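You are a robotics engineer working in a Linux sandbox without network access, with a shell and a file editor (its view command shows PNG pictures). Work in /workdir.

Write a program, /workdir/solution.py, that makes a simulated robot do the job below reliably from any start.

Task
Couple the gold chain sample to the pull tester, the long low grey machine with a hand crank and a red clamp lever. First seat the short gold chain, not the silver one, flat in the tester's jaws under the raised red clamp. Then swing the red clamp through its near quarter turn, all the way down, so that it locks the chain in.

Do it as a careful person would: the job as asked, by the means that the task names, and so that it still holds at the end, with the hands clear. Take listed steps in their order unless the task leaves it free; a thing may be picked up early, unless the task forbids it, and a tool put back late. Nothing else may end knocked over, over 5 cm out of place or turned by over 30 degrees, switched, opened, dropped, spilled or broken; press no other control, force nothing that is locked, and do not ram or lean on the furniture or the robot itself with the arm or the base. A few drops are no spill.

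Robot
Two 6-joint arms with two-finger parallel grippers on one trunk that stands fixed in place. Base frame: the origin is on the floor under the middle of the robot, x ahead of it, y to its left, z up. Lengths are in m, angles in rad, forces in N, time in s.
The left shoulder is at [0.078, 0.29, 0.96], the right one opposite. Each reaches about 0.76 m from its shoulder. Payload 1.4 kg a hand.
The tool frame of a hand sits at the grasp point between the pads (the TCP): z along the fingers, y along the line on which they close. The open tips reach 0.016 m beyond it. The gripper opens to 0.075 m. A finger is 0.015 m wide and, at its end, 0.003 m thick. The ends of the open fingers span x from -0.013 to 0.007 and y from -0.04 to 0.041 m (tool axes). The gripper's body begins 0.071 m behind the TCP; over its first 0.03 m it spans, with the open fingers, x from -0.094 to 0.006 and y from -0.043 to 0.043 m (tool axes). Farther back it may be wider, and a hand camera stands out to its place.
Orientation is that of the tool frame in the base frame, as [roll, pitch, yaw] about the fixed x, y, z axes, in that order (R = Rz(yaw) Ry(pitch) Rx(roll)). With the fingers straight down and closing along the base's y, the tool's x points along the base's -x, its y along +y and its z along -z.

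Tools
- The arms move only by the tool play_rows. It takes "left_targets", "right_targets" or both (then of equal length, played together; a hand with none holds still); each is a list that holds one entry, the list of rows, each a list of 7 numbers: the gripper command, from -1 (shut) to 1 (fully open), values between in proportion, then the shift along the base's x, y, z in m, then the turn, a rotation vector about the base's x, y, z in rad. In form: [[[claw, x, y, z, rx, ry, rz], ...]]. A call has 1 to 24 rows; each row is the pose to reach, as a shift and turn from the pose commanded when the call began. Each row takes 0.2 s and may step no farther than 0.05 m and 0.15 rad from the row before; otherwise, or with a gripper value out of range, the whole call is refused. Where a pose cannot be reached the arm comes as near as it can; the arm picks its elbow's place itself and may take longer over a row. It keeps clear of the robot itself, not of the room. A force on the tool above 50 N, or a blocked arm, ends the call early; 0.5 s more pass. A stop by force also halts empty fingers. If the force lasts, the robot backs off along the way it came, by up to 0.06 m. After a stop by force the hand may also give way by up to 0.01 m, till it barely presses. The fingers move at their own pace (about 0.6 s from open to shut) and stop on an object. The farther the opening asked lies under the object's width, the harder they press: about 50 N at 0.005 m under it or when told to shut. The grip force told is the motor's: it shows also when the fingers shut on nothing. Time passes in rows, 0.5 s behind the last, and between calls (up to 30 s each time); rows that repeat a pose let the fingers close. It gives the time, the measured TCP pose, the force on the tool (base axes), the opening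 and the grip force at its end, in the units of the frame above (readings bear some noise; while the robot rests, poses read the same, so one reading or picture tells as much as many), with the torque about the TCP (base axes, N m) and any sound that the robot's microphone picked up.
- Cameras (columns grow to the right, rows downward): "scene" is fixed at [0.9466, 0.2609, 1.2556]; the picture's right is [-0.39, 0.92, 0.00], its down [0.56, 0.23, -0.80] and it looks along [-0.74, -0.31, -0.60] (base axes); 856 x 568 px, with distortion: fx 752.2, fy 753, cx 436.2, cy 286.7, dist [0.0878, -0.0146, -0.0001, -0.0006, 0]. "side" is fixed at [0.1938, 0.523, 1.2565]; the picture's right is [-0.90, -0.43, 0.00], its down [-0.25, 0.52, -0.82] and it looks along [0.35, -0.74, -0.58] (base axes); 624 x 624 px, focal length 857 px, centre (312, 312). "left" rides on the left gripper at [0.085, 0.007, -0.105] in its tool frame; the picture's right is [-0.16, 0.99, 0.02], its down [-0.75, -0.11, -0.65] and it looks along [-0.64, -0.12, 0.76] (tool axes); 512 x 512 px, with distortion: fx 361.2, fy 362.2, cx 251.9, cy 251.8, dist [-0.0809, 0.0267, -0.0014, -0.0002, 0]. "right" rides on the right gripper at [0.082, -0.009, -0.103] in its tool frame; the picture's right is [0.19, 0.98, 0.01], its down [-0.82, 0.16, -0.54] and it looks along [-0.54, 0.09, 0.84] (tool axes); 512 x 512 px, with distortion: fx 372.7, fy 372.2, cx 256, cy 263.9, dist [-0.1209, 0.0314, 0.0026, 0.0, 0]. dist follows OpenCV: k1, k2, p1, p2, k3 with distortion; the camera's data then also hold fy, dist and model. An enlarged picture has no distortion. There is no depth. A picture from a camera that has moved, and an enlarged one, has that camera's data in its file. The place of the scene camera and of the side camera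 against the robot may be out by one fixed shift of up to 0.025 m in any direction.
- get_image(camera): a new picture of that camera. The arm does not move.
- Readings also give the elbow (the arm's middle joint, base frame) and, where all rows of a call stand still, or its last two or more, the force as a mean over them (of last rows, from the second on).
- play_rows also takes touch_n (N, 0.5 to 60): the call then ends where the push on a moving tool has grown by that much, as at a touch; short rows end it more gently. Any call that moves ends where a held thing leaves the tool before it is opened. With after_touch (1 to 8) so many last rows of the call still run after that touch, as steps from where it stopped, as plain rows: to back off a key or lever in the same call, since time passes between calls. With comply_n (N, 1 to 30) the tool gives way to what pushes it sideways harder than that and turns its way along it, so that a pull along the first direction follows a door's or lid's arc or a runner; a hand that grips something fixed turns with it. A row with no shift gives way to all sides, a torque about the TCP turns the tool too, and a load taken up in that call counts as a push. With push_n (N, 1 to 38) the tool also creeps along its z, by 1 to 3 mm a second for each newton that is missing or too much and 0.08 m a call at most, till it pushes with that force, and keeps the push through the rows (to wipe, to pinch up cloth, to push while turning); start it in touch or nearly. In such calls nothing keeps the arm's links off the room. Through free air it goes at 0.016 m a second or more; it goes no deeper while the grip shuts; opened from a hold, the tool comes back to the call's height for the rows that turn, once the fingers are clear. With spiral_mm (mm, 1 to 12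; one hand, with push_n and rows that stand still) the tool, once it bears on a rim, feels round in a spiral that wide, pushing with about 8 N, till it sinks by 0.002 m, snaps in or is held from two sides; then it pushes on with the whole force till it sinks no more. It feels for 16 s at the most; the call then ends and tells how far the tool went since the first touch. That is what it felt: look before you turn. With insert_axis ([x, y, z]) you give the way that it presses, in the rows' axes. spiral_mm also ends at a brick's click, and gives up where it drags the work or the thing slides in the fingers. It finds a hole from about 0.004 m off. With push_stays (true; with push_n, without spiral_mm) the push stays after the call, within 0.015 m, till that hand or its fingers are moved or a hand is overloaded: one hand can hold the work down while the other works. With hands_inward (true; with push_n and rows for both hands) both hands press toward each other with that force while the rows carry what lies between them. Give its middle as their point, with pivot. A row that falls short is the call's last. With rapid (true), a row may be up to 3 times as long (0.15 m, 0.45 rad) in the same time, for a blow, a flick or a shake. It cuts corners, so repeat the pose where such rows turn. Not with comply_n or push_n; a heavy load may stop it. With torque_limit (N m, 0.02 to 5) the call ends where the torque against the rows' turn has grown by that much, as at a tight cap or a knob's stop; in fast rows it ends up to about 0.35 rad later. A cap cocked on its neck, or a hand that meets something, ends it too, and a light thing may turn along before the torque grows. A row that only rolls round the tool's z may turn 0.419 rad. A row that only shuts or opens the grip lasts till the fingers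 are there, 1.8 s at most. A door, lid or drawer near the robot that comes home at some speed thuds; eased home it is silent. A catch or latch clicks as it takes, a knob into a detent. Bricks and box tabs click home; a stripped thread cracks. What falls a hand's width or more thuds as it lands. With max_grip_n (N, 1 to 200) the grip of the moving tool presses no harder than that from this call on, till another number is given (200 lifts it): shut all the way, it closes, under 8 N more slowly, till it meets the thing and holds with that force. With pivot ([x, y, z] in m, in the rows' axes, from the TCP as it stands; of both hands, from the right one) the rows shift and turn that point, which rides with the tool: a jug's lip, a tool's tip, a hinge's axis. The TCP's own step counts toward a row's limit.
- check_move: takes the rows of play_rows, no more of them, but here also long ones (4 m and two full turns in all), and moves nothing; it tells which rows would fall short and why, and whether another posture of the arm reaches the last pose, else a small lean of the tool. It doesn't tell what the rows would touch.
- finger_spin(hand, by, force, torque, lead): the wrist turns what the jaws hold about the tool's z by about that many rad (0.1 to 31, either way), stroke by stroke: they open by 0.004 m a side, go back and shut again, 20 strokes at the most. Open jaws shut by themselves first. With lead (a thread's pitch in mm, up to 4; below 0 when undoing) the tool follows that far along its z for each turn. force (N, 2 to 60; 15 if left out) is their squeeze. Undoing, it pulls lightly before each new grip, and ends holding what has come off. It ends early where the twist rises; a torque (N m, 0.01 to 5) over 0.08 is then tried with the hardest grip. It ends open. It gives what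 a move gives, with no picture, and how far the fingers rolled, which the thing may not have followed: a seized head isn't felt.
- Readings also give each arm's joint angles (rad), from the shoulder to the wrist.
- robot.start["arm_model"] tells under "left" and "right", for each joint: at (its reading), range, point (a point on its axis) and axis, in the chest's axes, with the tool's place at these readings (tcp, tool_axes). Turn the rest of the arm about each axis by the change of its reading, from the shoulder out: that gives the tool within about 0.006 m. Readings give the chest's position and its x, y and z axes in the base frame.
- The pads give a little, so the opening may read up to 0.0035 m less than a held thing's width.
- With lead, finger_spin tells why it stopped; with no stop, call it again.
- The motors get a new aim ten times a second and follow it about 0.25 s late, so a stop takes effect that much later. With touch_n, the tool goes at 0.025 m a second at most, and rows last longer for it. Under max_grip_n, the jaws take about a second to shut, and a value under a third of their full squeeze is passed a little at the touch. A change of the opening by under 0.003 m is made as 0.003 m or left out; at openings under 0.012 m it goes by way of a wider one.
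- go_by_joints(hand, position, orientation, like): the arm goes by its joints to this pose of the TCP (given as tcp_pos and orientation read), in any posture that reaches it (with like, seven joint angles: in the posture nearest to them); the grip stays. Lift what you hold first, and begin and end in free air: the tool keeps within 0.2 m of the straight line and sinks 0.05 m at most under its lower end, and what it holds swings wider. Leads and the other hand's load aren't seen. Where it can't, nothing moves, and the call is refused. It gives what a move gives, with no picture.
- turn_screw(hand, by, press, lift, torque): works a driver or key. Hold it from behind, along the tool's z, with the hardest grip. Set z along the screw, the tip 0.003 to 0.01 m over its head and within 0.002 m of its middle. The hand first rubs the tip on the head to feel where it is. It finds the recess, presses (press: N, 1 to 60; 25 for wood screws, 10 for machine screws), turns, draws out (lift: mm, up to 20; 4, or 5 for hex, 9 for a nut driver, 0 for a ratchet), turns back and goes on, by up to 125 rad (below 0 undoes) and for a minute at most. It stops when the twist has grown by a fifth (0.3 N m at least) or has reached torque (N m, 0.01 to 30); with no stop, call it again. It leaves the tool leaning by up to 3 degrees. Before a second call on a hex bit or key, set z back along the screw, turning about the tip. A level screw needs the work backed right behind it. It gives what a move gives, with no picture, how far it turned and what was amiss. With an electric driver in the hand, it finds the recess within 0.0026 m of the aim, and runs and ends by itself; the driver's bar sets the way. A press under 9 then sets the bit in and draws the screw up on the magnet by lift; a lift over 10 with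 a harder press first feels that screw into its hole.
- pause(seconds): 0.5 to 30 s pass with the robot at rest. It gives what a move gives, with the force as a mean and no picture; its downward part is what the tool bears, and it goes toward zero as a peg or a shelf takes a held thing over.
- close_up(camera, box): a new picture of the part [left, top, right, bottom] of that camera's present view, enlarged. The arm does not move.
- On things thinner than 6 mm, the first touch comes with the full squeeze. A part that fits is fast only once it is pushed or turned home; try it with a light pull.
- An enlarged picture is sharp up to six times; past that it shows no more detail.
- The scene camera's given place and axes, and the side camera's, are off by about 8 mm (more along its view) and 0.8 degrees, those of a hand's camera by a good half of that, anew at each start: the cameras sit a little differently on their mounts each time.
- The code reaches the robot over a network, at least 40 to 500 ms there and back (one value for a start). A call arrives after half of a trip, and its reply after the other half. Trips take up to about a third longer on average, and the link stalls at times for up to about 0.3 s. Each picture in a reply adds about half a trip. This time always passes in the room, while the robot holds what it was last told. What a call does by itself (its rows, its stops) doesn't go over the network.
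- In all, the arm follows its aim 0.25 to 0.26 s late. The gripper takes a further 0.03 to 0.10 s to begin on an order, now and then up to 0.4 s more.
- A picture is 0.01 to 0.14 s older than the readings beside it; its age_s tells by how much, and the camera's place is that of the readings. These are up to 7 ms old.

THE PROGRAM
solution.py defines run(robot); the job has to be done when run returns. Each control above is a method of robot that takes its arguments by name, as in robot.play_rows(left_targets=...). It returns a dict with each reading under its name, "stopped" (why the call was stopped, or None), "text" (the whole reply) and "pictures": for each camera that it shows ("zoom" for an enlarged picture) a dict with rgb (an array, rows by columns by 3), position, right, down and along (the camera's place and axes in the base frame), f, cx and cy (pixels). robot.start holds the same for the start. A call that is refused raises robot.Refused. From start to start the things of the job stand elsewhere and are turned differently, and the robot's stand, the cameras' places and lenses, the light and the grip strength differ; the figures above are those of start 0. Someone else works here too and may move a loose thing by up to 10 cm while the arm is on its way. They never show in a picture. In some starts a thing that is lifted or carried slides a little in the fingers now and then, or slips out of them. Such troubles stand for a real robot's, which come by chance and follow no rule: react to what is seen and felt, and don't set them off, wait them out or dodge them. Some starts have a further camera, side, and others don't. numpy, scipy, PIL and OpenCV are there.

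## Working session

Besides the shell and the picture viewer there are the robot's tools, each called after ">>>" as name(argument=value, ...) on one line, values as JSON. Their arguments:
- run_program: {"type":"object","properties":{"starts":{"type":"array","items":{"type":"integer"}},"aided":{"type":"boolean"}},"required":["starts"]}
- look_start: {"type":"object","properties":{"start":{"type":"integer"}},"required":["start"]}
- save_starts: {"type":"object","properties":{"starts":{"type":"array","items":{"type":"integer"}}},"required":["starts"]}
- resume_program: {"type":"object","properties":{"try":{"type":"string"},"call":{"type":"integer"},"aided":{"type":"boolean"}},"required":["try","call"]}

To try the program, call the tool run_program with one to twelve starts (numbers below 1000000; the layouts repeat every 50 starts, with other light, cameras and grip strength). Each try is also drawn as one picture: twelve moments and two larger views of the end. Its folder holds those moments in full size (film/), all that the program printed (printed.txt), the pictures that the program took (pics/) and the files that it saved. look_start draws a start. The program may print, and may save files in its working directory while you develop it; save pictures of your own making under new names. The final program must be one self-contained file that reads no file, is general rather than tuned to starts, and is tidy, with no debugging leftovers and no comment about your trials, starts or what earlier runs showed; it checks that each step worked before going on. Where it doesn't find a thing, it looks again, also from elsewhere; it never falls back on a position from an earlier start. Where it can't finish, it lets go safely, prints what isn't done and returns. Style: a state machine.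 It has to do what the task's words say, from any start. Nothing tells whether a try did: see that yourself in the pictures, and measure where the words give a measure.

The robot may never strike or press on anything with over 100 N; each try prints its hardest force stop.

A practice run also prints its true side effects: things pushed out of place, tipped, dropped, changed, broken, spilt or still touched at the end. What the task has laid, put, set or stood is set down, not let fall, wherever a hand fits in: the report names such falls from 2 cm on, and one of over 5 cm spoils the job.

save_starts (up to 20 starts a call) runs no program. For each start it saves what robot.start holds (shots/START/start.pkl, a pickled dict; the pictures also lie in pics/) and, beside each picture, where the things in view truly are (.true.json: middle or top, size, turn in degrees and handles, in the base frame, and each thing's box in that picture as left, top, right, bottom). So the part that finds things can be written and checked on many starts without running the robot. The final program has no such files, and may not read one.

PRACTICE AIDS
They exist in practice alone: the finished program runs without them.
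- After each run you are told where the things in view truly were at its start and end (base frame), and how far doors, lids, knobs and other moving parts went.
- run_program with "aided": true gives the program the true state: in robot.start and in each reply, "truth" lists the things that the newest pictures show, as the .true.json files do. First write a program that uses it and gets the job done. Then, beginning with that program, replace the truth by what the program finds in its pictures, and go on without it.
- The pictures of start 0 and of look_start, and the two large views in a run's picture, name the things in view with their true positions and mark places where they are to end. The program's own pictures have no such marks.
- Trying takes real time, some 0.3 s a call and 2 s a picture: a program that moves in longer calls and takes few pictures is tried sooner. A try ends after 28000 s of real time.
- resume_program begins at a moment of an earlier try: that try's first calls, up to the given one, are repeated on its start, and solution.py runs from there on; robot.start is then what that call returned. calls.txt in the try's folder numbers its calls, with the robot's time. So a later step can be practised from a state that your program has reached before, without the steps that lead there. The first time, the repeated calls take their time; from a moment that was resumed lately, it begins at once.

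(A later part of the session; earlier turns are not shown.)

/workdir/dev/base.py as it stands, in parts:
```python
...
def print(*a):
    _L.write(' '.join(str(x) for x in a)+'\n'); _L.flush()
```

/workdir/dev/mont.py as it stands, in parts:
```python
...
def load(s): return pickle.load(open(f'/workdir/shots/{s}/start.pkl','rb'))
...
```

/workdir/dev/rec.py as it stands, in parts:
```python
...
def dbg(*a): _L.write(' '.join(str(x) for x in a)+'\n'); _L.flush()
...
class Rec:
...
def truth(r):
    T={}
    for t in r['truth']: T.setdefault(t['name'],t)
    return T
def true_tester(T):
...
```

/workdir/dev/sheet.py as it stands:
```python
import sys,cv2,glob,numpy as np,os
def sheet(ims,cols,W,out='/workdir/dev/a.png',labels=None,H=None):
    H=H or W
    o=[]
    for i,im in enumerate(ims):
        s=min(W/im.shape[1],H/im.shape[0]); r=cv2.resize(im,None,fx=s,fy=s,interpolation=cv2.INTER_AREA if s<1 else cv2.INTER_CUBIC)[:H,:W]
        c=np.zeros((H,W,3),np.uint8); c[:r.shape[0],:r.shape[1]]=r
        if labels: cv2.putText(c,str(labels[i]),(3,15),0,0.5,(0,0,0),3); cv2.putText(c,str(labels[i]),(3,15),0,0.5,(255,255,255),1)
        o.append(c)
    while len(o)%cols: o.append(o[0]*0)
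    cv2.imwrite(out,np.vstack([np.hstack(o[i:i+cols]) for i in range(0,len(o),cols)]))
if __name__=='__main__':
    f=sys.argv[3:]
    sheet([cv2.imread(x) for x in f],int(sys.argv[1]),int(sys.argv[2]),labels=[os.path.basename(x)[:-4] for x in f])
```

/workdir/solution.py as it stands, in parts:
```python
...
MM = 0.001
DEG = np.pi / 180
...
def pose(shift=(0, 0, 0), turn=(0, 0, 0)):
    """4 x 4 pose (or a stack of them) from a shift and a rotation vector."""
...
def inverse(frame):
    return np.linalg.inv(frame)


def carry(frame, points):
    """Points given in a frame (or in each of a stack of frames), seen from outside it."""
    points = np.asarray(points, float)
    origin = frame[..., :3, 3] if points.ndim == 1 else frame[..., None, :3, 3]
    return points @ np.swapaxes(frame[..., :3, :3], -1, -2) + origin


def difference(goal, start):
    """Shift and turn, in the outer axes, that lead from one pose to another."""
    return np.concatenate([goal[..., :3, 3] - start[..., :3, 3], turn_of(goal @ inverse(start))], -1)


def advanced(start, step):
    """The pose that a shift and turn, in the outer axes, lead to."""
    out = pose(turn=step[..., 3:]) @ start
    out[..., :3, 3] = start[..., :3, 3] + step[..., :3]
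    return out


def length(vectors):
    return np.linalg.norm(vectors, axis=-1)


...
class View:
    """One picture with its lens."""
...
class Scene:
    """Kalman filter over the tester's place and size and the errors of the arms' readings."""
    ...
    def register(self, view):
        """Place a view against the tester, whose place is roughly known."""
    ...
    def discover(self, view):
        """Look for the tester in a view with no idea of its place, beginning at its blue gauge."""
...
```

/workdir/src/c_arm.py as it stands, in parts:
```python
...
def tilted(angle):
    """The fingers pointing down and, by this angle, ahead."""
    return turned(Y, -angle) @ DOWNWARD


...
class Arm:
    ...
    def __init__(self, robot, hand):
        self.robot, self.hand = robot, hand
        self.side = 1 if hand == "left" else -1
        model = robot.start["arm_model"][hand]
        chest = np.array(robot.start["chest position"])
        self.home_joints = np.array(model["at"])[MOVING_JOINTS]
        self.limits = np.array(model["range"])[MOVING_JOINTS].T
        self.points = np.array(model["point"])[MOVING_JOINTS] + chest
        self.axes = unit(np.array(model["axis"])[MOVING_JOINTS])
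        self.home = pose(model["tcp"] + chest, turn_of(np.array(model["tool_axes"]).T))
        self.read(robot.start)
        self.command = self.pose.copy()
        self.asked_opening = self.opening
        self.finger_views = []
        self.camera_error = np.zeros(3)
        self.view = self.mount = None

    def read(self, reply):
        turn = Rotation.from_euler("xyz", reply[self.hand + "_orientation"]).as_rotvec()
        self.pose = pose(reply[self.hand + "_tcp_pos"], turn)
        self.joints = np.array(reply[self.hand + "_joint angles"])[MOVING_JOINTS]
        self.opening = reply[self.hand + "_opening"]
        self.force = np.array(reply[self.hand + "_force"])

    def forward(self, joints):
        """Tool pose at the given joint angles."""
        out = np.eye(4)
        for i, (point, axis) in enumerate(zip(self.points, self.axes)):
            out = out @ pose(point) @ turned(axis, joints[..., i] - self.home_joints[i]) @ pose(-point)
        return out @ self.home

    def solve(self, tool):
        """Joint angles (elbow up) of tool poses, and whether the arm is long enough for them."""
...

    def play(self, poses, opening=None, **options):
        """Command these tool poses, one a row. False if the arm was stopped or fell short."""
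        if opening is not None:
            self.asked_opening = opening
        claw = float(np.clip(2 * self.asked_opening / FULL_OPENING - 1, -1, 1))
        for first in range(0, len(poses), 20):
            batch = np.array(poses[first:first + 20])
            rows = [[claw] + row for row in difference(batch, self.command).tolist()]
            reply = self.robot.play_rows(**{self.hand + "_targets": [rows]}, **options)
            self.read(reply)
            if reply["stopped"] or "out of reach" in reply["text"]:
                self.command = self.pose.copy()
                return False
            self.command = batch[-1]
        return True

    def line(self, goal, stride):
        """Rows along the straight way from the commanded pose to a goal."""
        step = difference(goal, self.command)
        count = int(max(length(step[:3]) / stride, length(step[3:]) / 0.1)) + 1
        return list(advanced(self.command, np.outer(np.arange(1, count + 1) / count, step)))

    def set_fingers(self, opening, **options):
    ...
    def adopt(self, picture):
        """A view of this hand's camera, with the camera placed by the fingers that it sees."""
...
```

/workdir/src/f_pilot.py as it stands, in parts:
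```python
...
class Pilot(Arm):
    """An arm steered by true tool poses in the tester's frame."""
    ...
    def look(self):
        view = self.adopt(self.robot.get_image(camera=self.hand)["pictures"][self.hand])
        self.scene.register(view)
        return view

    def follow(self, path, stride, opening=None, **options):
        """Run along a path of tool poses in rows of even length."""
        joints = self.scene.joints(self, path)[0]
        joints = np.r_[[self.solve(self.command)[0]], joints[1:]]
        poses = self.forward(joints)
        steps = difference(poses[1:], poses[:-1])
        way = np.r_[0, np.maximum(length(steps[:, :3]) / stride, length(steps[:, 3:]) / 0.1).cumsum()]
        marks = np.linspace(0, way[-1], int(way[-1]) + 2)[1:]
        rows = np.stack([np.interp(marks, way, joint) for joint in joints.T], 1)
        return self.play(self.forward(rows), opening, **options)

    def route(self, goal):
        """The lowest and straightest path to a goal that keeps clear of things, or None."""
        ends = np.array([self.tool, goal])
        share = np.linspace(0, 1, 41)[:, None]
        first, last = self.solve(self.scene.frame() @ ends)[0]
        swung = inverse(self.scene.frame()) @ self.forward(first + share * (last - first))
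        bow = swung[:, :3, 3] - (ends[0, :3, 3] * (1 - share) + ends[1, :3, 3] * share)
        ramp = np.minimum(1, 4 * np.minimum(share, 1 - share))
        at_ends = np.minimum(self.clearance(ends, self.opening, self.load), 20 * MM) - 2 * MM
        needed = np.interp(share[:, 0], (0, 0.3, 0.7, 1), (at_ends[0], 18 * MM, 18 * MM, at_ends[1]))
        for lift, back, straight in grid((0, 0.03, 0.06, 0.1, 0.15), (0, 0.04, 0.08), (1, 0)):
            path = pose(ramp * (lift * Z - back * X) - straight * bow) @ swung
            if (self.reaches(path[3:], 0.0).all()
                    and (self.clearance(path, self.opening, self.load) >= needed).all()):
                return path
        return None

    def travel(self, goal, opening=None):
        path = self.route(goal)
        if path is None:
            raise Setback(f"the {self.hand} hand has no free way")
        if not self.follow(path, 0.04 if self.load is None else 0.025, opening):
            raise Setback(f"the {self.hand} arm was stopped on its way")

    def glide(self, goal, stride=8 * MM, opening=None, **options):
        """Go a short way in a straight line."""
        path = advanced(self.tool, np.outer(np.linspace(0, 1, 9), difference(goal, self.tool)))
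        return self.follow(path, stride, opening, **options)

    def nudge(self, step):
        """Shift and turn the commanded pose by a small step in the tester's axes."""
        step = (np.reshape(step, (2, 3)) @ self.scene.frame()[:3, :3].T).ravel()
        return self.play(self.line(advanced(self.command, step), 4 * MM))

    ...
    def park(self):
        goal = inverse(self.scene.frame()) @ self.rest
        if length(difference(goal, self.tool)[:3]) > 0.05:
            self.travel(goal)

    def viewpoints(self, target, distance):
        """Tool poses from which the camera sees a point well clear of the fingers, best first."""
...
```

```bash
cd /workdir && cat runs/007_start11/dbg.txt; python dev/sheet.py 5 320 $(ls runs/007_start11/pics/*.png | tail -n +5)
```

```text
tester [ 0.1  2.8  1.2  0.3 -0.3  0.2]
  !! play_rows None time: 2.7 left_tcp_pos: [0.308, 0.1232, 1.0253] left_orientation: [-3.128, 0.007, 3.136] left_force: [-2.4, 2.0, -1.5] left_wrist_torque: [-0.02, -0.01, 0.0] left_opening: 0.075 left_gripper_force: 0.
  !! play_rows None time: 6.1 left_tcp_pos: [0.2999, 0.4015, 1.1313] left_orientation: [3.136, 0.689, -2.733] left_force: [2.1, -0.5, 2.4] left_wrist_torque: [-0.03, 0.03, 0.07] left_opening: 0.075 left_gripper_force: 0.
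right [0. 0. 0.] [  0.   0. -20.]
tester True [ 0.6  2.4 -1.2  0.3  0.1  0.6]
hover t 17.6 miss [-0.9 -2.1 -4.9 -0.7  0.3 -0.7] lag [ 0.   0.8  0.  -0.2  0.4  0.7] F [ 2.7  2.6 -1.7] op 35.1 0.1 
      tip [-185.   -64.3   -9.3] chain (array([-191.2, -130.6,  -46. ]), 143, [0.088, 0.014, 0.006], [0.716, 0.722]) handle [ 38.3  -0.5 107. ]
settled False t 19.1 miss [-0.8 -0.4 -1.7  0.1 -0.1  0.3] lag [-0.   0.8  0.4 -0.7  0.4  0.2] F [ 3.1  2.2 -2.3] op 35.1 0.1 
      tip [-184.7  -62.3   -6. ] chain (array([-191.2, -130.6,  -46. ]), 143, [0.088, 0.014, 0.006], [0.716, 0.722]) handle [ 38.3  -0.5 107. ]
moved
hover t 20.2 miss [-1.3 -1.8 -5.8 -0.2  0.2 -0.2] lag [-0.2  0.7  0.5 -1.   0.1  0. ] F [ 3.3  3.  -0.4] op 35.1 0.1 
      tip [-192.5 -132.5  -10.1] chain (array([-191.2, -130.6,  -46. ]), 143, [0.088, 0.014, 0.006], [0.716, 0.722]) handle [ 38.3  -0.5 107. ]
settled False t 22.9 miss [ 0.  -0.1 -0.  -0.2 -0.   0.1] lag [-0.   0.9  0.9 -1.   0.5 -0.1] F [ 2.2  0.3 -1.5] op 35.1 0.1 
      tip [-191.2 -130.7   -4.4] chain (array([-191.2, -130.6,  -46. ]), 143, [0.088, 0.014, 0.006], [0.716, 0.722]) handle [ 38.3  -0.5 107. ]
low t 24.5 miss [ 2.2  0.9  1.9  0.2 -1.   0.2] lag [ 0.1 -0.5  0.5 -0.9  0.2 -0.1] F [-1.3 -0.8  2.1] op 35.1 0.0 
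      tip [-188.7 -129.7  -33.4] chain (array([-191.2, -130.6,  -46. ]), 143, [0.088, 0.014, 0.006], [0.716, 0.722]) handle [ 38.3  -0.5 107. ]
settled t 27.1 miss [ 0.4  0.7 -0.3  0.1  0.   0. ] lag [ 0.1 -0.2  0.5 -0.8  0.2 -0.2] F [-2.5 -2.3  1.6] op 35.1 0.0 
      tip [-190.7 -129.8  -35.7] chain (array([-191.2, -130.6,  -46. ]), 143, [0.088, 0.014, 0.006], [0.716, 0.722]) handle [ 38.3  -0.5 107. ]
touch t 29.2 miss [ 1.1  0.8 -0.7  0.  -0.1 -0.1] lag [ 0.1 -1.8  0.2  1.1  0.2 -0.1] F [-4.1 -1.9  8.8] op 35.1 0.2 
      tip [-190.  -129.8  -50.1] chain (array([-191.2, -130.6,  -46. ]), 143, [0.088, 0.014, 0.006], [0.716, 0.722]) handle [ 38.3  -0.5 107. ]
touch t 30.2 miss [ 1.2  0.9 -1.2 -0.3 -0.1 -0.1] lag [ 0.2 -2.6  0.2  2.   0.5  0.1] F [-7.5 -2.  15.1] op 35.1 0.2 
      tip [-190.  -129.8  -50.6] chain (array([-191.2, -130.6,  -46. ]), 143, [0.088, 0.014, 0.006], [0.716, 0.722]) handle [ 38.3  -0.5 107. ]
seen t 30.2 miss [ 1.2  0.9 -1.2 -0.3 -0.1 -0.1] lag [ 0.2 -2.6  0.2  2.   0.5  0.1] F [-7.5 -2.  15.1] op 35.1 0.2 
      tip [-190.  -129.8  -50.6] chain (array([-191.2, -130.6,  -46. ]), 143, [0.088, 0.014, 0.006], [0.716, 0.722]) handle [ 38.3  -0.5 107. ]
shut t 33.4 miss [ 5.   1.1 -1.1 -0.2 -1.2 -0.3] lag [ 0.1 -2.6  0.2  1.   0.9  0.4] F [-3.  -1.9 11.2] op 12.9 51.1 
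      tip [-185.9 -129.6  -50.4] chain (array([-182.7, -124.2,  -46. ]), 143, [0.088, 0.014, 0.006], [0.716, 0.722]) handle [ 38.3  -0.5 107. ]
lift t 35.7 miss [-3.9 -2.3 -7.2 -0.7  0.5 -0.2] lag [ 0.2  1.   0.7 -1.   0.4  0.4] F [ 1.2  0.5 -2.3] op 12.9 51.0 
      tip [-195.2 -133.1  -16.5] chain (array([-192.9, -127.4,  -14. ]), 143, [0.088, 0.014, 0.006], [0.747, 0.755]) handle [ 38.3  -0.5 107. ]
front t 38.6 miss [-0.6 -1.1  2.1  0.  -0.   0.2] lag [-0.1 -0.5  0.4  0.  -0.1 -0.3] F [-3.7 -4.4 -0.2] op 12.9 51.2 
      tip [-100.6   -1.1   34.3] chain (array([-95.8,   3.6,  36. ]), 91, [0.088, 0.014, 0.006], [0.795, 0.807]) handle [ 38.3  -0.5 107. ]
over t 40.4 miss [-0.4  0.4  3.4 -0.2 -0.9 -0.1] lag [ 0.2 -0.8  1.1 -0.7  0.8  0.1] F [0.7 0.3 0.8] op 12.9 51.2 
      tip [-25.2   0.3  50.7] chain (array([-26.2,   8.4,  53. ]), 91, [0.088, 0.014, 0.006], [0.812, 0.823]) handle [ 38.3  -0.5 107. ]
low t 42.5 miss [-1.1  1.3  2.7 -0.2 -1.  -0.2] lag [ 0.4 -1.2  2.1 -1.5  0.9  0.4] F [-4.7 -1.9  0.5] op 12.9 50.8 
      tip [-0.8  1.2 19. ] chain (array([-0.3,  6.4, 21. ]), 91, [0.088, 0.014, 0.006], [0.78, 0.792]) handle [ 38.3  -0.5 107. ]
settled t 43.6 miss [0.5 0.8 0.8 0.3 0.1 0.2] lag [ 0.3 -1.   1.4 -1.2  0.4  0.2] F [ 4.2  3.9 -0.1] op 12.9 50.6 
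      tip [ 0.4  0.9 17. ] chain (array([ 0.7,  6.4, 18. ]), 91, [0.088, 0.014, 0.006], [0.778, 0.789]) handle [ 38.3  -0.5 107. ]
touch t 45.6 miss [ 2.3  1.2  1.5  0.3 -0.2  0.2] lag [ 0.3 -1.2  0.4 -0.2  0.6  0.2] F [-8.9 -5.4  3.9] op 12.9 51.8 
      tip [2.4 1.3 3.8] chain (array([2.6, 5.2, 6. ]), 91, [0.088, 0.014, 0.006], [0.765, 0.777]) handle [ 38.3  -0.5 107. ]
touch t 46.7 miss [ 4.2  1.7  1.2  0.6 -0.7  0. ] lag [ 0.3 -1.5  0.1 -0.   0.6  0.1] F [-3.6 -1.6  4.8] op 12.9 50.7 
      tip [4.3 1.9 3.5] chain (array([4.7, 6.1, 6. ]), 91, [0.088, 0.014, 0.006], [0.765, 0.777]) handle [ 38.3  -0.5 107. ]
seen t 46.7 miss [ 4.8  1.   2.   0.6 -0.7  0.1] lag [ 0.3 -1.5  0.1 -0.   0.6  0.1] F [-3.6 -1.6  4.8] op 12.9 50.7 
      tip [4.9 1.2 4.3] chain (array([4.7, 6.1, 6. ]), 91, [0.088, 0.014, 0.006], [0.765, 0.777]) handle [ 38.3  -0.5 107. ]
open t 48.2 miss [ 7.9  1.6  3.9  0.5 -1.5  0.1] lag [ 0.3 -1.5 -0.  -0.6  1.1  0.1] F [-2.3 -1.6  2.5] op 21.9 0.1 
      tip [8.3 1.8 6.3] chain (array([9.6, 5.7, 3. ]), 90, [0.088, 0.014, 0.006], [0.765, 0.771]) handle [ 38.3  -0.5 107. ]
back t 51.1 miss [ 1.6 -0.9 -9.  -0.1  0.3  0.1] lag [-0.2  1.   0.1 -0.8 -0.2 -0.4] F [ 6.9  5.  -0.3] op 21.9 0.1 
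      tip [-12.    0.2  52.9] chain (array([9.6, 5.7, 3. ]), 90, [0.088, 0.014, 0.006], [0.765, 0.771]) handle [ 38.3  -0.5 107. ]
back t 54.5 miss [  2.2  -3.  -10.4  -0.1   0.4  -0.2] lag [-0.4  1.   0.1 -0.8 -0.2 -0.4] F [-1.5 -1.6 -0.2] op 74.7 0.0 
      tip [-11.6  -1.9  51.4] chain (array([9.6, 5.7, 3. ]), 90, [0.088, 0.014, 0.006], [0.765, 0.771]) handle [ 38.3  -0.5 107. ]
clamp right 45.0 45.0
pre t 62.0 miss [ 1.  -0.5 -0.2 -0.1  0.1 -0.2] lag [ 0.2 -0.2 -0.3  1.  -0.2 -0.1] F [-1.8 -0.7  0.9] op 74.7 0.0 
      tip [  8.5  -0.5 132.2] chain (array([9.6, 5.7, 3. ]), 90, [0.088, 0.014, 0.006], [0.765, 0.771]) handle [ 38.3  -0.5 107. ]
at t 66.6 miss [ 0.5 -0.2 -1.   0.2  0.1  0.2] lag [ 0.1 -0.6 -0.  -0.2 -0.1  0.4] F [0.1 1.4 1.8] op 74.7 0.1 
      tip [43.4 -0.1 96. ] chain (array([9.6, 5.7, 3. ]), 90, [0.088, 0.014, 0.006], [0.765, 0.771]) handle [ 38.3  -0.5 107. ]
grip t 68.7 miss [ 0.9  0.1 -0.7  0.3  0.1  0.1] lag [ 0.1 -0.6 -0.  -0.3 -0.1  0.4] F [-1.8 -0.4  0.8] op 63.9 31.5 
      tip [43.7  0.2 96.3] chain (array([9.6, 5.7, 3. ]), 90, [0.088, 0.014, 0.006], [0.765, 0.771]) handle [ 38.3  -0.5 107. ]
arc 70 t 70.5 miss [12.1  3.4  1.3  0.4 -2.1  0.2] lag [-0.2  1.4 -1.7 -2.   0.2 -0.8] F [9.1 5.8 0.4] op 63.9 32.3 
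      tip [39.6  3.6 97. ] chain (array([9.6, 5.7, 3. ]), 90, [0.088, 0.014, 0.006], [0.765, 0.771]) handle [ 35.3  -0.3 107. ]
arc 59 t 71.8 miss [14.9  3.4  4.5  0.7 -2.9  0.3] lag [-0.3  1.1 -1.4 -3.   0.2 -1.1] F [12.2  7.7  0. ] op 64.2 32.3 
      tip [27.3  3.6 96. ] chain (array([9.6, 5.7, 3. ]), 90, [0.088, 0.014, 0.006], [0.765, 0.771]) handle [ 22.2  -0.3 106. ]
arc 50 t 73.0 miss [16.9  3.5  8.   0.8 -3.5  0.2] lag [-0.4  0.9 -1.4 -3.4  0.3 -1.2] F [8.4 3.9 0.6] op 64.2 31.4 
      tip [15.1  3.7 92.6] chain (array([9.6, 5.7, 3. ]), 90, [0.088, 0.014, 0.006], [0.765, 0.771]) handle [ 11.2  -0.4 103. ]
arc 40 t 74.3 miss [19.2  3.8 13.3  0.8 -3.9  0.4] lag [-0.5  0.6 -1.9 -3.1  0.6 -1.5] F [7.8 3.6 0.2] op 64.2 31.7 
      tip [ 4.6  4.  88.5] chain (array([9.6, 5.7, 3. ]), 90, [0.088, 0.014, 0.006], [0.765, 0.771]) handle [ 0.2  0.4 99. ]
arc 29 t 75.6 miss [21.5  3.8 19.8  0.9 -4.9  0.2] lag [-0.5 -0.1 -1.7 -3.4  0.8 -1.9] F [8.7 3.8 1.1] op 64.2 32.0 
      tip [-3.9  4.  83.8] chain (array([9.6, 5.7, 3. ]), 90, [0.088, 0.014, 0.006], [0.765, 0.771]) handle [-7.8 -0.  94. ]
arc 20 t 76.8 miss [23.9  4.1 27.5  1.1 -5.6  0.3] lag [-0.6 -0.9 -1.9 -3.3  1.  -2.2] F [3.9 2.7 3.9] op 64.2 31.7 
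      tip [-10.3   4.3  78.4] chain (array([9.6, 5.7, 3. ]), 90, [0.088, 0.014, 0.006], [0.765, 0.771]) handle [-14.9  -0.5  90. ]
arc 10 t 78.1 miss [20.9  3.9 32.2  0.8 -5.6 -0. ] lag [-0.2 -1.9 -1.6 -2.4  1.6 -2. ] F [0.1 0.  7.9] op 64.2 32.3 
      tip [-19.8   4.   68.5] chain (array([9.6, 5.7, 3. ]), 90, [0.088, 0.014, 0.006], [0.765, 0.771]) handle [-23.9   0.2  81. ]
arc 0 t 79.3 miss [15.5  3.  35.   0.6 -4.5 -0.1] lag [-0.2 -3.  -1.2 -0.4  1.3 -1.5] F [-5.4 -3.4  9.9] op 64.2 32.4 
      tip [-29.2   3.1  55.7] chain (array([9.6, 5.7, 3. ]), 90, [0.088, 0.014, 0.006], [0.765, 0.771]) handle [-34.9   0.   69. ]
press t 80.9 miss [ 6.8  0.9 12.9  0.4 -1.7 -0.3] lag [ 0.  -1.9 -0.9  1.2  0.6 -0.4] F [-3.2 -2.1  6.3] op 64.2 32.1 
      tip [-38.4   0.9  33. ] chain (array([9.6, 5.7, 3. ]), 90, [0.088, 0.014, 0.006], [0.765, 0.771]) handle [-45.9  -0.1  47. ]
press t 81.9 miss [ 3.3  0.8 -3.1  0.3 -0.6 -0.3] lag [ 0.1 -0.8 -0.8  1.1  0.3  0. ] F [-0.9  1.2  3.1] op 63.9 31.7 
      tip [-42.1   0.8  16.8] chain (array([9.6, 5.7, 3. ]), 90, [0.088, 0.014, 0.006], [0.765, 0.771]) handle [-49.9   0.2  31. ]
press t 83.1 miss [ 3.2  1.  -3.5  0.3 -0.7 -0.3] lag [ 0.1 -1.7 -0.9  1.9  0.5  0. ] F [-2.4 -1.4  7.4] op 63.9 32.1 
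      tip [-42.2   1.1  16.4] chain (array([9.6, 5.7, 3. ]), 90, [0.088, 0.014, 0.006], [0.765, 0.771]) handle [-49.9   0.2  31. ]
press t 84.2 miss [ 3.6  0.7 -4.1  0.2 -0.8 -0.5] lag [ 0.1 -2.4 -0.9  2.7  0.5  0. ] F [-6.7 -3.5  9.6] op 63.9 31.1 
      tip [-41.8   0.7  15.8] chain (array([9.6, 5.7, 3. ]), 90, [0.088, 0.014, 0.006], [0.765, 0.771]) handle [-49.9   0.2  31. ]
press t 85.2 miss [ 3.6  0.7 -4.6  0.1 -1.  -0.5] lag [ 0.2 -3.2 -0.8  3.3  0.9  0. ] F [-6.9 -3.6 12. ] op 63.9 31.7 
      tip [-41.7   0.7  15.4] chain (array([9.6, 5.7, 3. ]), 90, [0.088, 0.014, 0.006], [0.765, 0.771]) handle [-49.9   0.2  31. ]
relax t 87.8 miss [ 3.8 -0.1  0.1 -0.2 -0.9 -0.4] lag [ 0.1 -0.1 -0.3 -0.5  0.9 -0.1] F [-0.2 -0.4  2.2] op 63.9 31.9 
      tip [-41.6  -0.2  20.1] chain (array([9.6, 5.7, 3. ]), 90, [0.088, 0.014, 0.006], [0.765, 0.771]) handle [-49.9   0.2  31. ]
open t 89.1 miss [ 1.4  0.6 -1.  -0.3 -0.3 -0.2] lag [ 0.2 -0.1 -0.3  0.   0.5  0. ] F [1.9 0.8 1.6] op 75.0 0.1 
      tip [-44.1   0.5  18.8] chain (array([9.6, 5.7, 3. ]), 90, [0.088, 0.014, 0.006], [0.765, 0.771]) handle [-49.9   0.2  31. ]
end t 97.4 miss  lag [-0.2  0.6  0.3 -0.4  0.2 -0. ] F [ 0.7  2.  -2.8] op 75.0 0.0 
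      tip [-269.8 -367.2  349.8] chain (array([9.6, 5.7, 3. ]), 90, [0.088, 0.014, 0.006], [0.765, 0.771]) handle [-49.9   0.2  31. ]
['stopped', 'text', 'time', 'chest position', 'chest axes', 'truth', 'pictures']
```

View /workdir/dev/a.png

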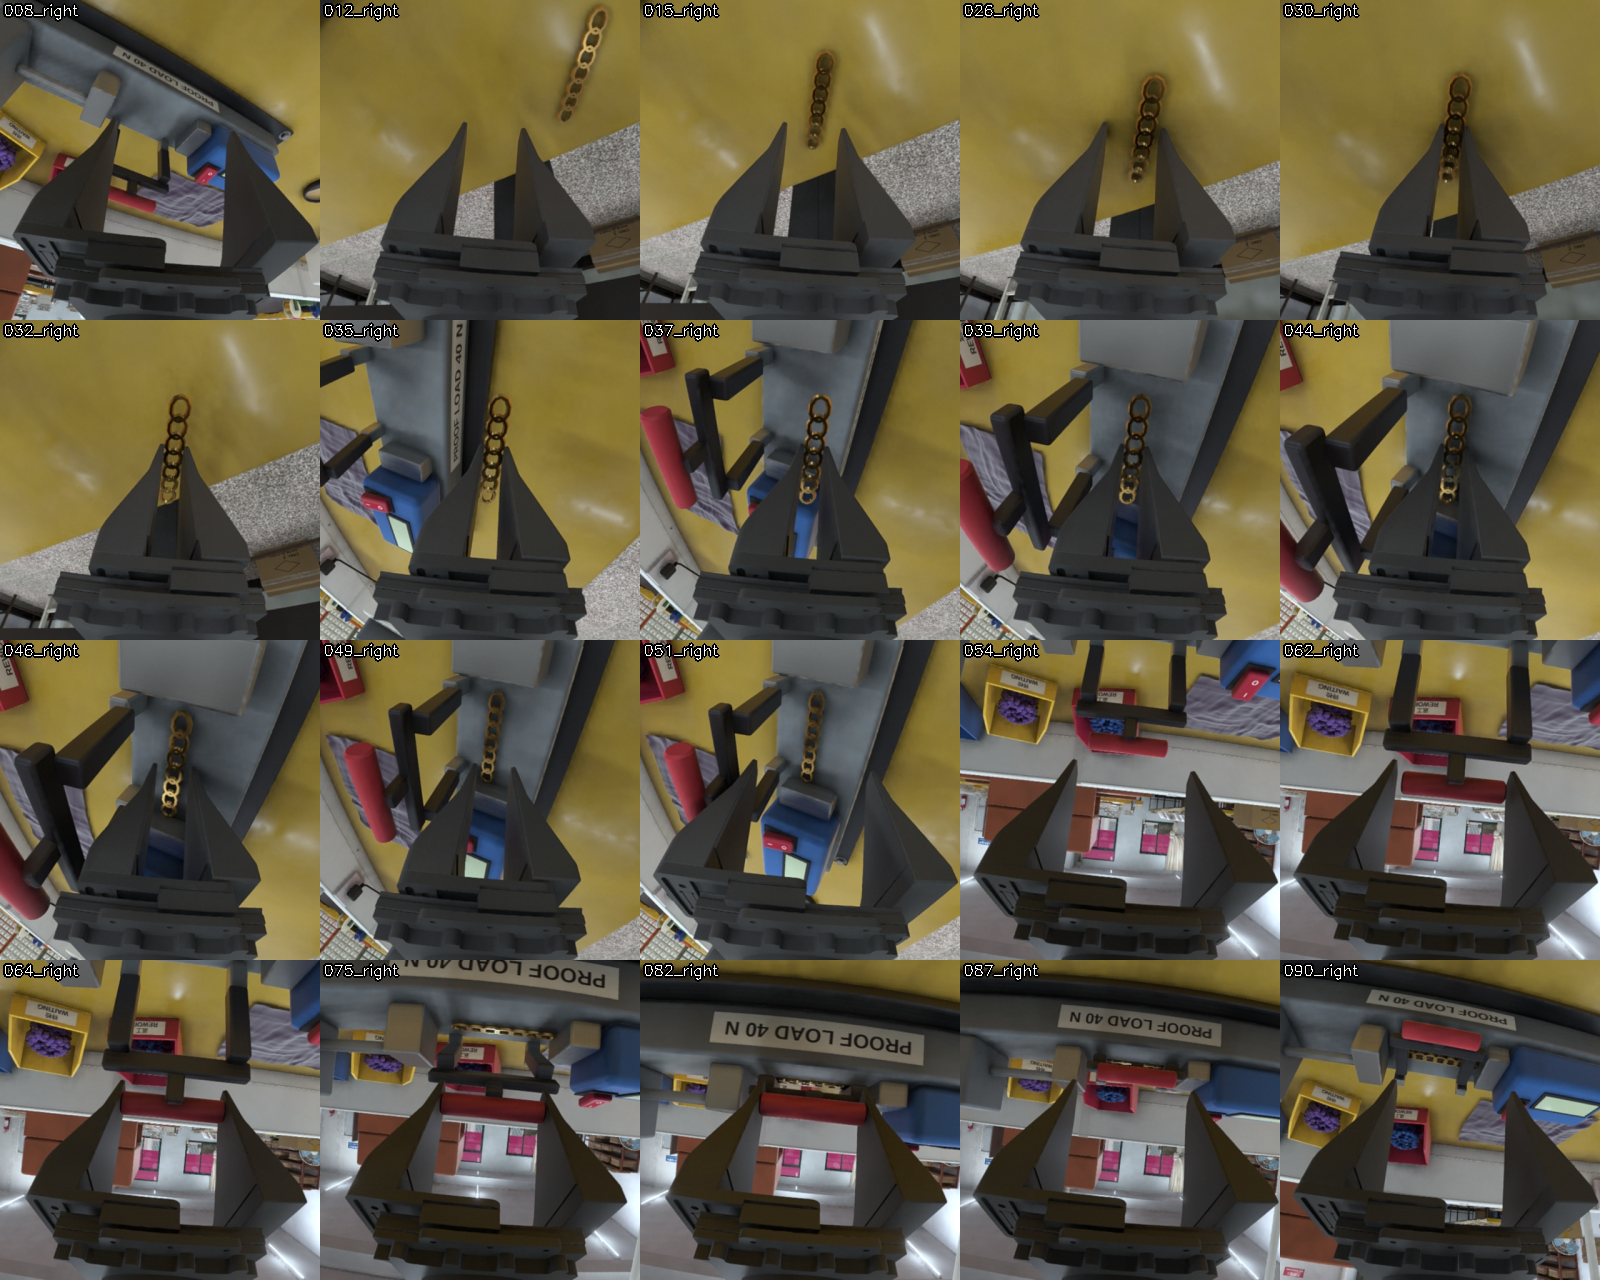

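```bash
cd /workdir && python - <<'E'
import pickle
log=pickle.load(open('runs/007_start11/log.pkl','rb'))
seen=set()
for i,(n,k,r) in enumerate(log):
    for l in r.get('text','').split('\n'):
        if not l.startswith(('left_','right_','time','chest')) and l[:25] not in seen and n=='play_rows': print(i,l[:300]); seen.add(l[:25])
E
cut -c1-150 runs/007_start27/dbg.txt | awk '/^      tip/{sub(/^ +/,""); sub(/\[0\.0[0-9]+, .*/,""); printf "   %s\n",$0; next}{sub(/lag \[[^]]*\]/,""); printf "%s",$0}' | sed 's/array//g; s/  */ /g'
```

```text
1 left hand out of reach, approached as far as the arm can: row 2 (row 2: joint 4 at its end (1 is at the shoulder); short by 0.024 m and 0.0 rad)
1 left joints allow a turn about the tool's z of: [2.793, -1.571]
3 right hand out of reach, approached as far as the arm can: row 2 (row 2: joint 4 at its end (1 is at the shoulder); short by 0.025 m and 0.0 rad)
3 right joints allow a turn about the tool's z of: [1.571, -2.793]
64 heard: click
tester [-0.8 1.4 -3.7 -0.2 0.8 0.2] !! play_rows None time: 2.9 left_tcp_pos: [0.3227, 0.0811, 1.0147] left_orientation: [-3.126, 0.009, 3.137] left_force: [-3.9, 3.1, -3.0] left_wrist !! play_rows None time: 6.8 left_tcp_pos: [0.2987, 0.3992, 1.1262] left_orientation: [3.138, 0.675, -2.74] left_force: [1.0, -0.9, -1.4] left_wrist_right [0. 0. 0.] [ 0. 0. -20.]tester True [-3.7 0.3 -3. 0.1 0.4 -0.1]hover t 16.6 miss [ 6.4 2.2 7.6 0.4 -0.9 -0.1] F [1.2 0.5 1.7] op 35.2 0.1 tip [-151.8 75.3 9.1] chain (([-158.5, 72.9, -40.7]), -45, 
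settled True t 19.9 miss [ 0.4 0.7 -1.5 0.1 -0. 0. ] F [1.4 0.7 0.7] op 35.2 0.1 tip [-158.1 73.6 -0. ] chain (([-158.5, 72.9, -40.7]), -45, 
low t 21.6 miss [ 0.9 0. 3.3 0. -0. -0.1] F [-3.7 -3.9 3.6] op 35.2 0.0 tip [-157.5 72.9 -26.2] chain (([-158.5, 72.9, -40.7]), -45, 
settled t 26.1 miss [-0.8 -0.1 -1.4 0.1 -0. 0.1] F [1.1 0.5 1. ] op 35.2 0.0 tip [-159.3 72.9 -30.9] chain (([-158.5, 72.9, -40.7]), -45, 
touch t 28.4 miss [-2.6 -1. 2.4 -0.6 1.1 0.3] F [-3.6 -4. 6.7] op 34.8 0.2 tip [-161.3 71.7 -41.1] chain (([-158.5, 72.9, -40.7]), -45, 
touch t 29.6 miss [-2.2 -1.4 2. -0.3 1.2 0.2] F [-6.1 -7.6 11.8] op 34.8 0.1 tip [-161. 71.4 -41.5] chain (([-158.5, 72.9, -40.7]), -45, 
seen t 29.6 miss [-2.4 -1.4 2. -0.3 1.2 0.2] F [-6.1 -7.6 11.8] op 34.8 0.1 tip [-161.2 71.4 -41.5] chain (([-158.5, 72.9, -40.7]), -45, 
shut t 33.8 miss [0.4 1.9 2.2 0.2 0.7 0.3] F [-1.1 -2.7 8.9] op 11.1 52.1 tip [-158.3 74.9 -41.2] chain (([-156.4, 74.8, -40.7]), -45, 
lift t 37.0 miss [ 0.3 -0.3 -8.4 -0.1 0.6 0.3] F [ 5.4 2.5 -2.1] op 11.1 51.8 tip [-158.3 72.6 -11.9] chain (([-156.5, 72.8, -12.7]), -45, 
front t 44.2 miss [-0.3 -0.4 -6.8 -0.3 1. -0.4] F [ 4.1 3.8 -1.6] op 11.1 52.1 tip [-100.6 -0.5 25.3] chain (([-97.7, -2.7, 25.3]), 90, 
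over t 46.5 miss [ 0.9 1.1 4. -0.2 -0.5 -0.2] F [-6. -3.1 -0.3] op 11.1 52.1 tip [-24. 1. 51.2] chain (([-26.3, 1.3, 55.3]), 90, 
low t 49.2 miss [-0. 2. 4. 0.1 -0.5 -0.3] F [-6.5 -4.1 1.9] op 11.1 51.6 tip [ 0.1 2. 20.3] chain (([-0.4, -0.2, 22.3]), 90, 
settled t 50.9 miss [ 0.8 0.4 0.6 -0.1 -0.3 0. ] F [-1.1 0. 0.5] op 11.1 52.4 tip [ 0.8 0.4 16.9] chain (([-0.5, -2.2, 19.3]), 90, 
touch t 53.0 miss [ 2.6 1.4 0.1 0.2 -0.8 0. ] F [-3.5 -2.3 4. ] op 11.1 51.9 tip [2.8 1.5 2.4] chain (([ 2.6, -1.4, 5.3]), 90, 
touch t 54.2 miss [ 4.9 2.5 -0.4 0.3 -1.1 -0. ] F [-4.9 -1.9 3.9] op 11.1 51.9 tip [5.2 2.5 2. ] chain (([ 4.6, -0.5, 5.3]), 90, 
seen t 54.2 miss [ 5.6 1.4 0.4 0.3 -1. 0.1] F [-4.9 -1.9 3.9] op 11.1 51.9 tip [5.8 1.5 2.7] chain (([ 4.6, -0.5, 5.3]), 90, 
open t 56.3 miss [ 8.9 2.4 2.3 0.2 -1.5 0. ] F [-4.1 -3.6 4.8] op 21.5 0.0 tip [9.3 2.5 4.7] chain (([ 6.6, -0.6, 2.3]), 89, 
back t 59.8 miss [ 0.8 0.6 -7.8 0. 0.3 0.2] F [ 5.2 3.9 -2.3] op 21.8 0.1 tip [-11.5 3.4 52.8] chain (([ 6.6, -0.6, 2.3]), 89, 
back t 62.5 miss [ -1. -1.6 -10. -0.4 0.4 -0.1] F [ 4.8 3.9 -1.5] op 74.4 0.0 tip [-13.3 1. 50.7] chain (([ 6.6, -0.6, 2.3]), 89, 
clamp right 45.0 45.0pre t 72.7 miss [ 0.7 -0.2 1.1 0.2 -0.1 -0.2] F [-2.2 -2.7 0. ] op 74.4 0.1 tip [ 3.3 -0.2 119.4] chain (([ 6.6, -0.6, 2.3]), 89, 
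at t 76.1 miss [ 0.8 -0.1 0.3 0. 0.2 -0.1] F [-4.4 -1.7 1.1] op 74.4 0.1 tip [38.7 -0.1 83.2] chain (([ 6.6, -0.6, 2.3]), 89, 
grip t 79.4 miss [ 1.7 0.1 0.8 -0. 0.1 0.1] F [-2. -1.3 0.6] op 55.9 26.1 tip [39.7 0.1 83.7] chain (([ 6.6, -0.6, 2.3]), 89, 
arc 70 t 81.5 miss [11. 2.7 2.9 0.1 -1.9 0.4] F [6.7 5. 0.4] op 55.9 26.3 tip [35.6 2.8 84.7] chain (([ 6.6, -0.6, 2.3]), 89, 
arc 59 t 83.0 miss [13.5 2.9 5.3 -0.1 -2.6 0.4] F [ 7.7 4.6 -0.4] op 55.9 26.7 tip [25. 3. 83.4] chain (([ 6.6, -0.6, 2.3]), 89, 
arc 50 t 84.5 miss [15.7 2.9 8.7 -0. -3.2 0.4] F [ 6.4 3.4 -0.3] op 55.9 26.7 tip [14.9 3. 80.9] chain (([ 6.6, -0.6, 2.3]), 89, 
arc 40 t 85.9 miss [18.1 3.2 13. 0.1 -3.7 0.3] F [3.3 0.7 1.7] op 55.9 26.6 tip [ 6.2 3.3 77.2] chain (([ 6.6, -0.6, 2.3]), 89, 
arc 29 t 87.4 miss [24.5 3.9 20.9 0. -4.8 0. ] F [2.9 1.1 3.7] op 55.9 26.4 tip [ 3.3 4. 75.4] chain (([ 6.6, -0.6, 2.3]), 89, 
arc 20 t 88.9 miss [26.6 4.2 28.7 0.2 -6. -0.2] F [-0.1 -2.7 6.6] op 55.9 26.8 tip [-2.2 4.2 72. ] chain (([ 6.6, -0.6, 2.3]), 89, 
arc 10 t 90.3 miss [28.5 4.4 38.2 0.2 -6.8 -0.6] F [-2.5 -4. 11. ] op 55.9 26.4 tip [-5.7 4.3 69. ] chain (([ 6.6, -0.6, 2.3]), 89, 
arc 0 t 91.9 miss [28.8 4.5 48.1 -0.1 -7.5 -1. ] F [-8.2 -6.1 15.7] op 55.9 27.2 tip [-8.6 4.2 65.7] chain (([ 6.6, -0.6, 2.3]), 89, 
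press t 94.0 miss [28.8 3.8 46. -0.2 -7.7 -1.5] F [-13.4 -8.2 20.4] op 55.9 28.1 tip [-8.5 3.4 63.5] chain (([ 6.6, -0.6, 2.3]), 89, 
press t 95.3 miss [24.3 1.8 38.1 -0.8 -7. -2.2] F [-14.8 -7.3 21.3] op 55.9 28.9 tip [-13.2 1.2 55.5] chain (([ 6.6, -0.6, 2.3]), 89, 
press t 96.6 miss [ 4. 0.6 -1.9 -0.1 -0.9 -0.5] F [-9.5 -5.9 12. ] op 55.9 26.7 tip [-34.7 0.5 14.3] chain (([ 6.6, -0.6, 2.3]), 89, 
press t 97.9 miss [ 4.1 0.6 -2.4 -0.1 -1. -0.5] F [-10.9 -7.3 16.3] op 55.9 26.6 tip [-34.6 0.4 13.8] chain (([ 6.6, -0.6, 2.3]), 89, 
press t 99.1 miss [ 4. 0.7 -3. -0.2 -1.2 -0.5] F [-16.5 -8.8 19.8] op 55.9 26.6 tip [-34.6 0.6 13.3] chain (([ 6.6, -0.6, 2.3]), 89, 
relax t 102.2 miss [ 4.1 0.2 2.4 -0.5 -1.2 -0.5] F [-2.7 -1.3 3.6] op 55.9 26.9 tip [-34.5 0. 18.7] chain (([ 6.6, -0.6, 2.3]), 89, 
open t 103.7 miss [ 1.3 -0.6 0.1 -0.8 -0.4 -0.2] F [-2.1 -1. 2.1] op 74.7 0.0 tip [-37.4 -0.8 16.2] chain (([ 6.6, -0.6, 2.3]), 89, 
end t 113.3 miss F [ 0. -0.6 -1.2] op 74.7 0.1 tip [-228.8 -347.8 404.4] chain (([ 6.6, -0.6, 2.3]), 89, 
['stopped', 'text', 'time', 'chest position', 'chest axes', 'truth', 'pictures']
```

```bash
cd /workdir && python - <<'E'
p='/workdir/src/c_arm.py'; s=open(p).read()
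s=s.replace('''    def line(self, goal, stride):
        """Rows along the straight way from the commanded pose to a goal."""
        step = difference(goal, self.command)
        count = int(max(length(step[:3]) / stride, length(step[3:]) / 0.1)) + 1
        return list(advanced(self.command, np.outer(np.arange(1, count + 1) / count, step)))
''','''    def sweep(self, postures, stride, opening=None, **options):
        """Go through these postures, in rows of even length."""
        joints = np.vstack([self.solve(self.command)[0], postures])
        poses = self.forward(joints)
        steps = difference(poses[1:], poses[:-1])
        way = np.r_[0, np.maximum(length(steps[:, :3]) / stride, length(steps[:, 3:]) / 0.1).cumsum()]
        marks = np.linspace(0, way[-1], int(way[-1]) + 2)[1:]
        rows = np.stack([np.interp(marks, way, joint) for joint in joints.T], 1)
        return self.play(self.forward(rows), opening, **options)

    def swing(self, goal, stride=0.04, **options):
        """Go to a pose in the base frame, all joints turning evenly."""
        return self.sweep(np.linspace(*self.solve(np.array([self.command, goal]))[0], 20), stride, **options)
''')
s=s.replace('''        self.force = np.array(reply[self.hand + "_force"])
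''','''        self.force = np.array(reply[self.hand + "_force"])
        self.clicks += any(line.startswith("heard") and "click" in line
                           for line in reply.get("text", "").splitlines())
''')
s=s.replace('''        self.read(robot.start)
''','''        self.clicks = 0
        self.read(robot.start)
''')
open(p,'w').write(s)
p='/workdir/src/f_pilot.py'; s=open(p).read()
a=s.index('    def follow('); b=s.index('    def route(')
s=s[:a]+'''    def follow(self, path, stride, opening=None):
        return self.sweep(self.scene.joints(self, path[1:])[0], stride, opening)

'''+s[b:]
s=s.replace("self.play(self.line(advanced(self.command, step), 4 * MM))","self.swing(advanced(self.command, step), 4 * MM)")
s=s.replace("opening=None, **options):\n        \"\"\"Go a short","opening=None):\n        \"\"\"Go a short").replace("self.follow(path, stride, opening, **options)","self.follow(path, stride, opening)")
open(p,'w').write(s)
E
cat > dev/t11.py <<'E'
import sys,pickle,glob
exec(''.join(open(f).read() for f in sorted(glob.glob('/workdir/src/[a-f]_*.py'))))
class R: pass
for s in (0,5,18,30):
  r=R(); r.start=pickle.load(open(f'/workdir/shots/{s}/start.pkl','rb'))
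  for h in('left','right'):
    a=Pilot(r,h,Scene()); q=a.joints+np.random.uniform(-.4,.4,(50,6)); P=a.forward(q); d=difference(a.forward(a.solve(P)[0]),P)
    print(s,h,abs(d).max(0).round(5),a.solve(a.rest)[0].round(2),a.limits.round(2).tolist() if s==0 else '')
E
python dev/t11.py
cat > dev/e4.py <<'E'
def run(robot):
    robot=Rec(robot); V=[]
    try: main(robot,V)
    except Exception: dbg(traceback.format_exc())
    finally: pickle.dump(V,open('views.pkl','wb'))
def main(robot,V):
    T=truth(robot.start); t=true_tester(T); sc=Scene(); TF=pose(t[:3],[0,0,t[3]])
    A={h:Pilot(robot,h,sc) for h in('left','right')}
    def keep(v,tag,r):
        d=dict(v.__dict__); d['arm']=None
        V.append(dict(view=d,tag=tag,state=sc.state.copy(),t=t,truth=[x for x in r['truth'] if x['name'].startswith('chain')]))
    found=False; vs=[]
    for cam in ('left','right','scene','side'):
        if cam not in robot.start['pictures']: continue
        p=robot.start['pictures'][cam]; v=A[cam].adopt(p) if cam in A else View(p)
        found|=sc.register(v) if found else sc.discover(v)
        if v.locked: keep(v,cam,robot.start)
    dbg('tester',(sc.state[:6]-t)*[1e3,1e3,1e3,1/DEG,100,100])
    for a in A.values():
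        a.swing(pose([*a.command[:2,3],1.13])@tilted(35*DEG)); a.swing(a.rest)
    def see(a,P,d,tag):
        vp=a.viewpoints(np.array(P),d)
        if not len(vp): dbg('no viewpoint',tag); return
        try: a.travel(vp[0])
        except Setback as e: dbg(tag,e); return
        v=a.look(); keep(v,tag,robot.pause(seconds=0.5)); dbg(tag,v.locked,(sc.state[:6]-t)*[1e3,1e3,1e3,1/DEG,100,100])
    a=A['right']; see(a,[-0.1,-0.1,-0.05],0.4,'far'); see(a,[-0.13,-0.25,-0.05],0.35,'far'); a.park()
    a=A['left']; see(a,[-0.1,0.12,-0.05],0.4,'far'); see(a,[-0.12,0.36,-0.05],0.38,'far')
    for c in [x for x in robot.last['truth'] if x['name'].startswith('chain')]: see(a,carry(inverse(TF),c['centre']),0.22,'near')
    a.park()
E
cat src/*.py dev/rec.py dev/e4.py > solution.py
```

```text
0 left [1.e-05 1.e-05 2.e-05 3.e-05 3.e-05 2.e-05] [-0.39 -0.36  1.61  1.2   1.58  0.01] [[-2.58, -1.54, 0.03, -1.54, 0.03, -2.06], [3.02, 2.06, 3.05, 1.54, 3.11, 2.06]]
0 right [1.e-05 1.e-05 2.e-05 3.e-05 2.e-05 2.e-05] [-0.39 -0.36  1.61  1.2   1.58  0.01] [[-2.58, -1.54, 0.03, -1.54, 0.03, -2.06], [3.02, 2.06, 3.05, 1.54, 3.11, 2.06]]
5 left [3.0e-05 3.0e-05 4.0e-05 1.2e-04 1.1e-04 6.0e-05] [-0.39 -0.36  1.61  1.2   1.57  0.  ] 
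5 right [1.e-05 1.e-05 1.e-05 8.e-05 7.e-05 5.e-05] [-0.39 -0.36  1.61  1.2   1.58  0.01] 
18 left [1.e-05 1.e-05 1.e-05 3.e-05 2.e-05 2.e-05] [-0.39 -0.36  1.6   1.2   1.58  0.01] 
18 right [1.e-05 1.e-05 1.e-05 1.e-05 1.e-05 1.e-05] [-0.39 -0.36  1.6   1.2   1.57  0.  ] 
30 left [1.e-05 1.e-05 3.e-05 4.e-05 3.e-05 3.e-05] [-0.39 -0.36  1.61  1.2   1.58  0.01] 
30 right [1.e-05 1.e-05 2.e-05 2.e-05 1.e-05 2.e-05] [-0.39 -0.36  1.61  1.2   1.58  0.01] 
```

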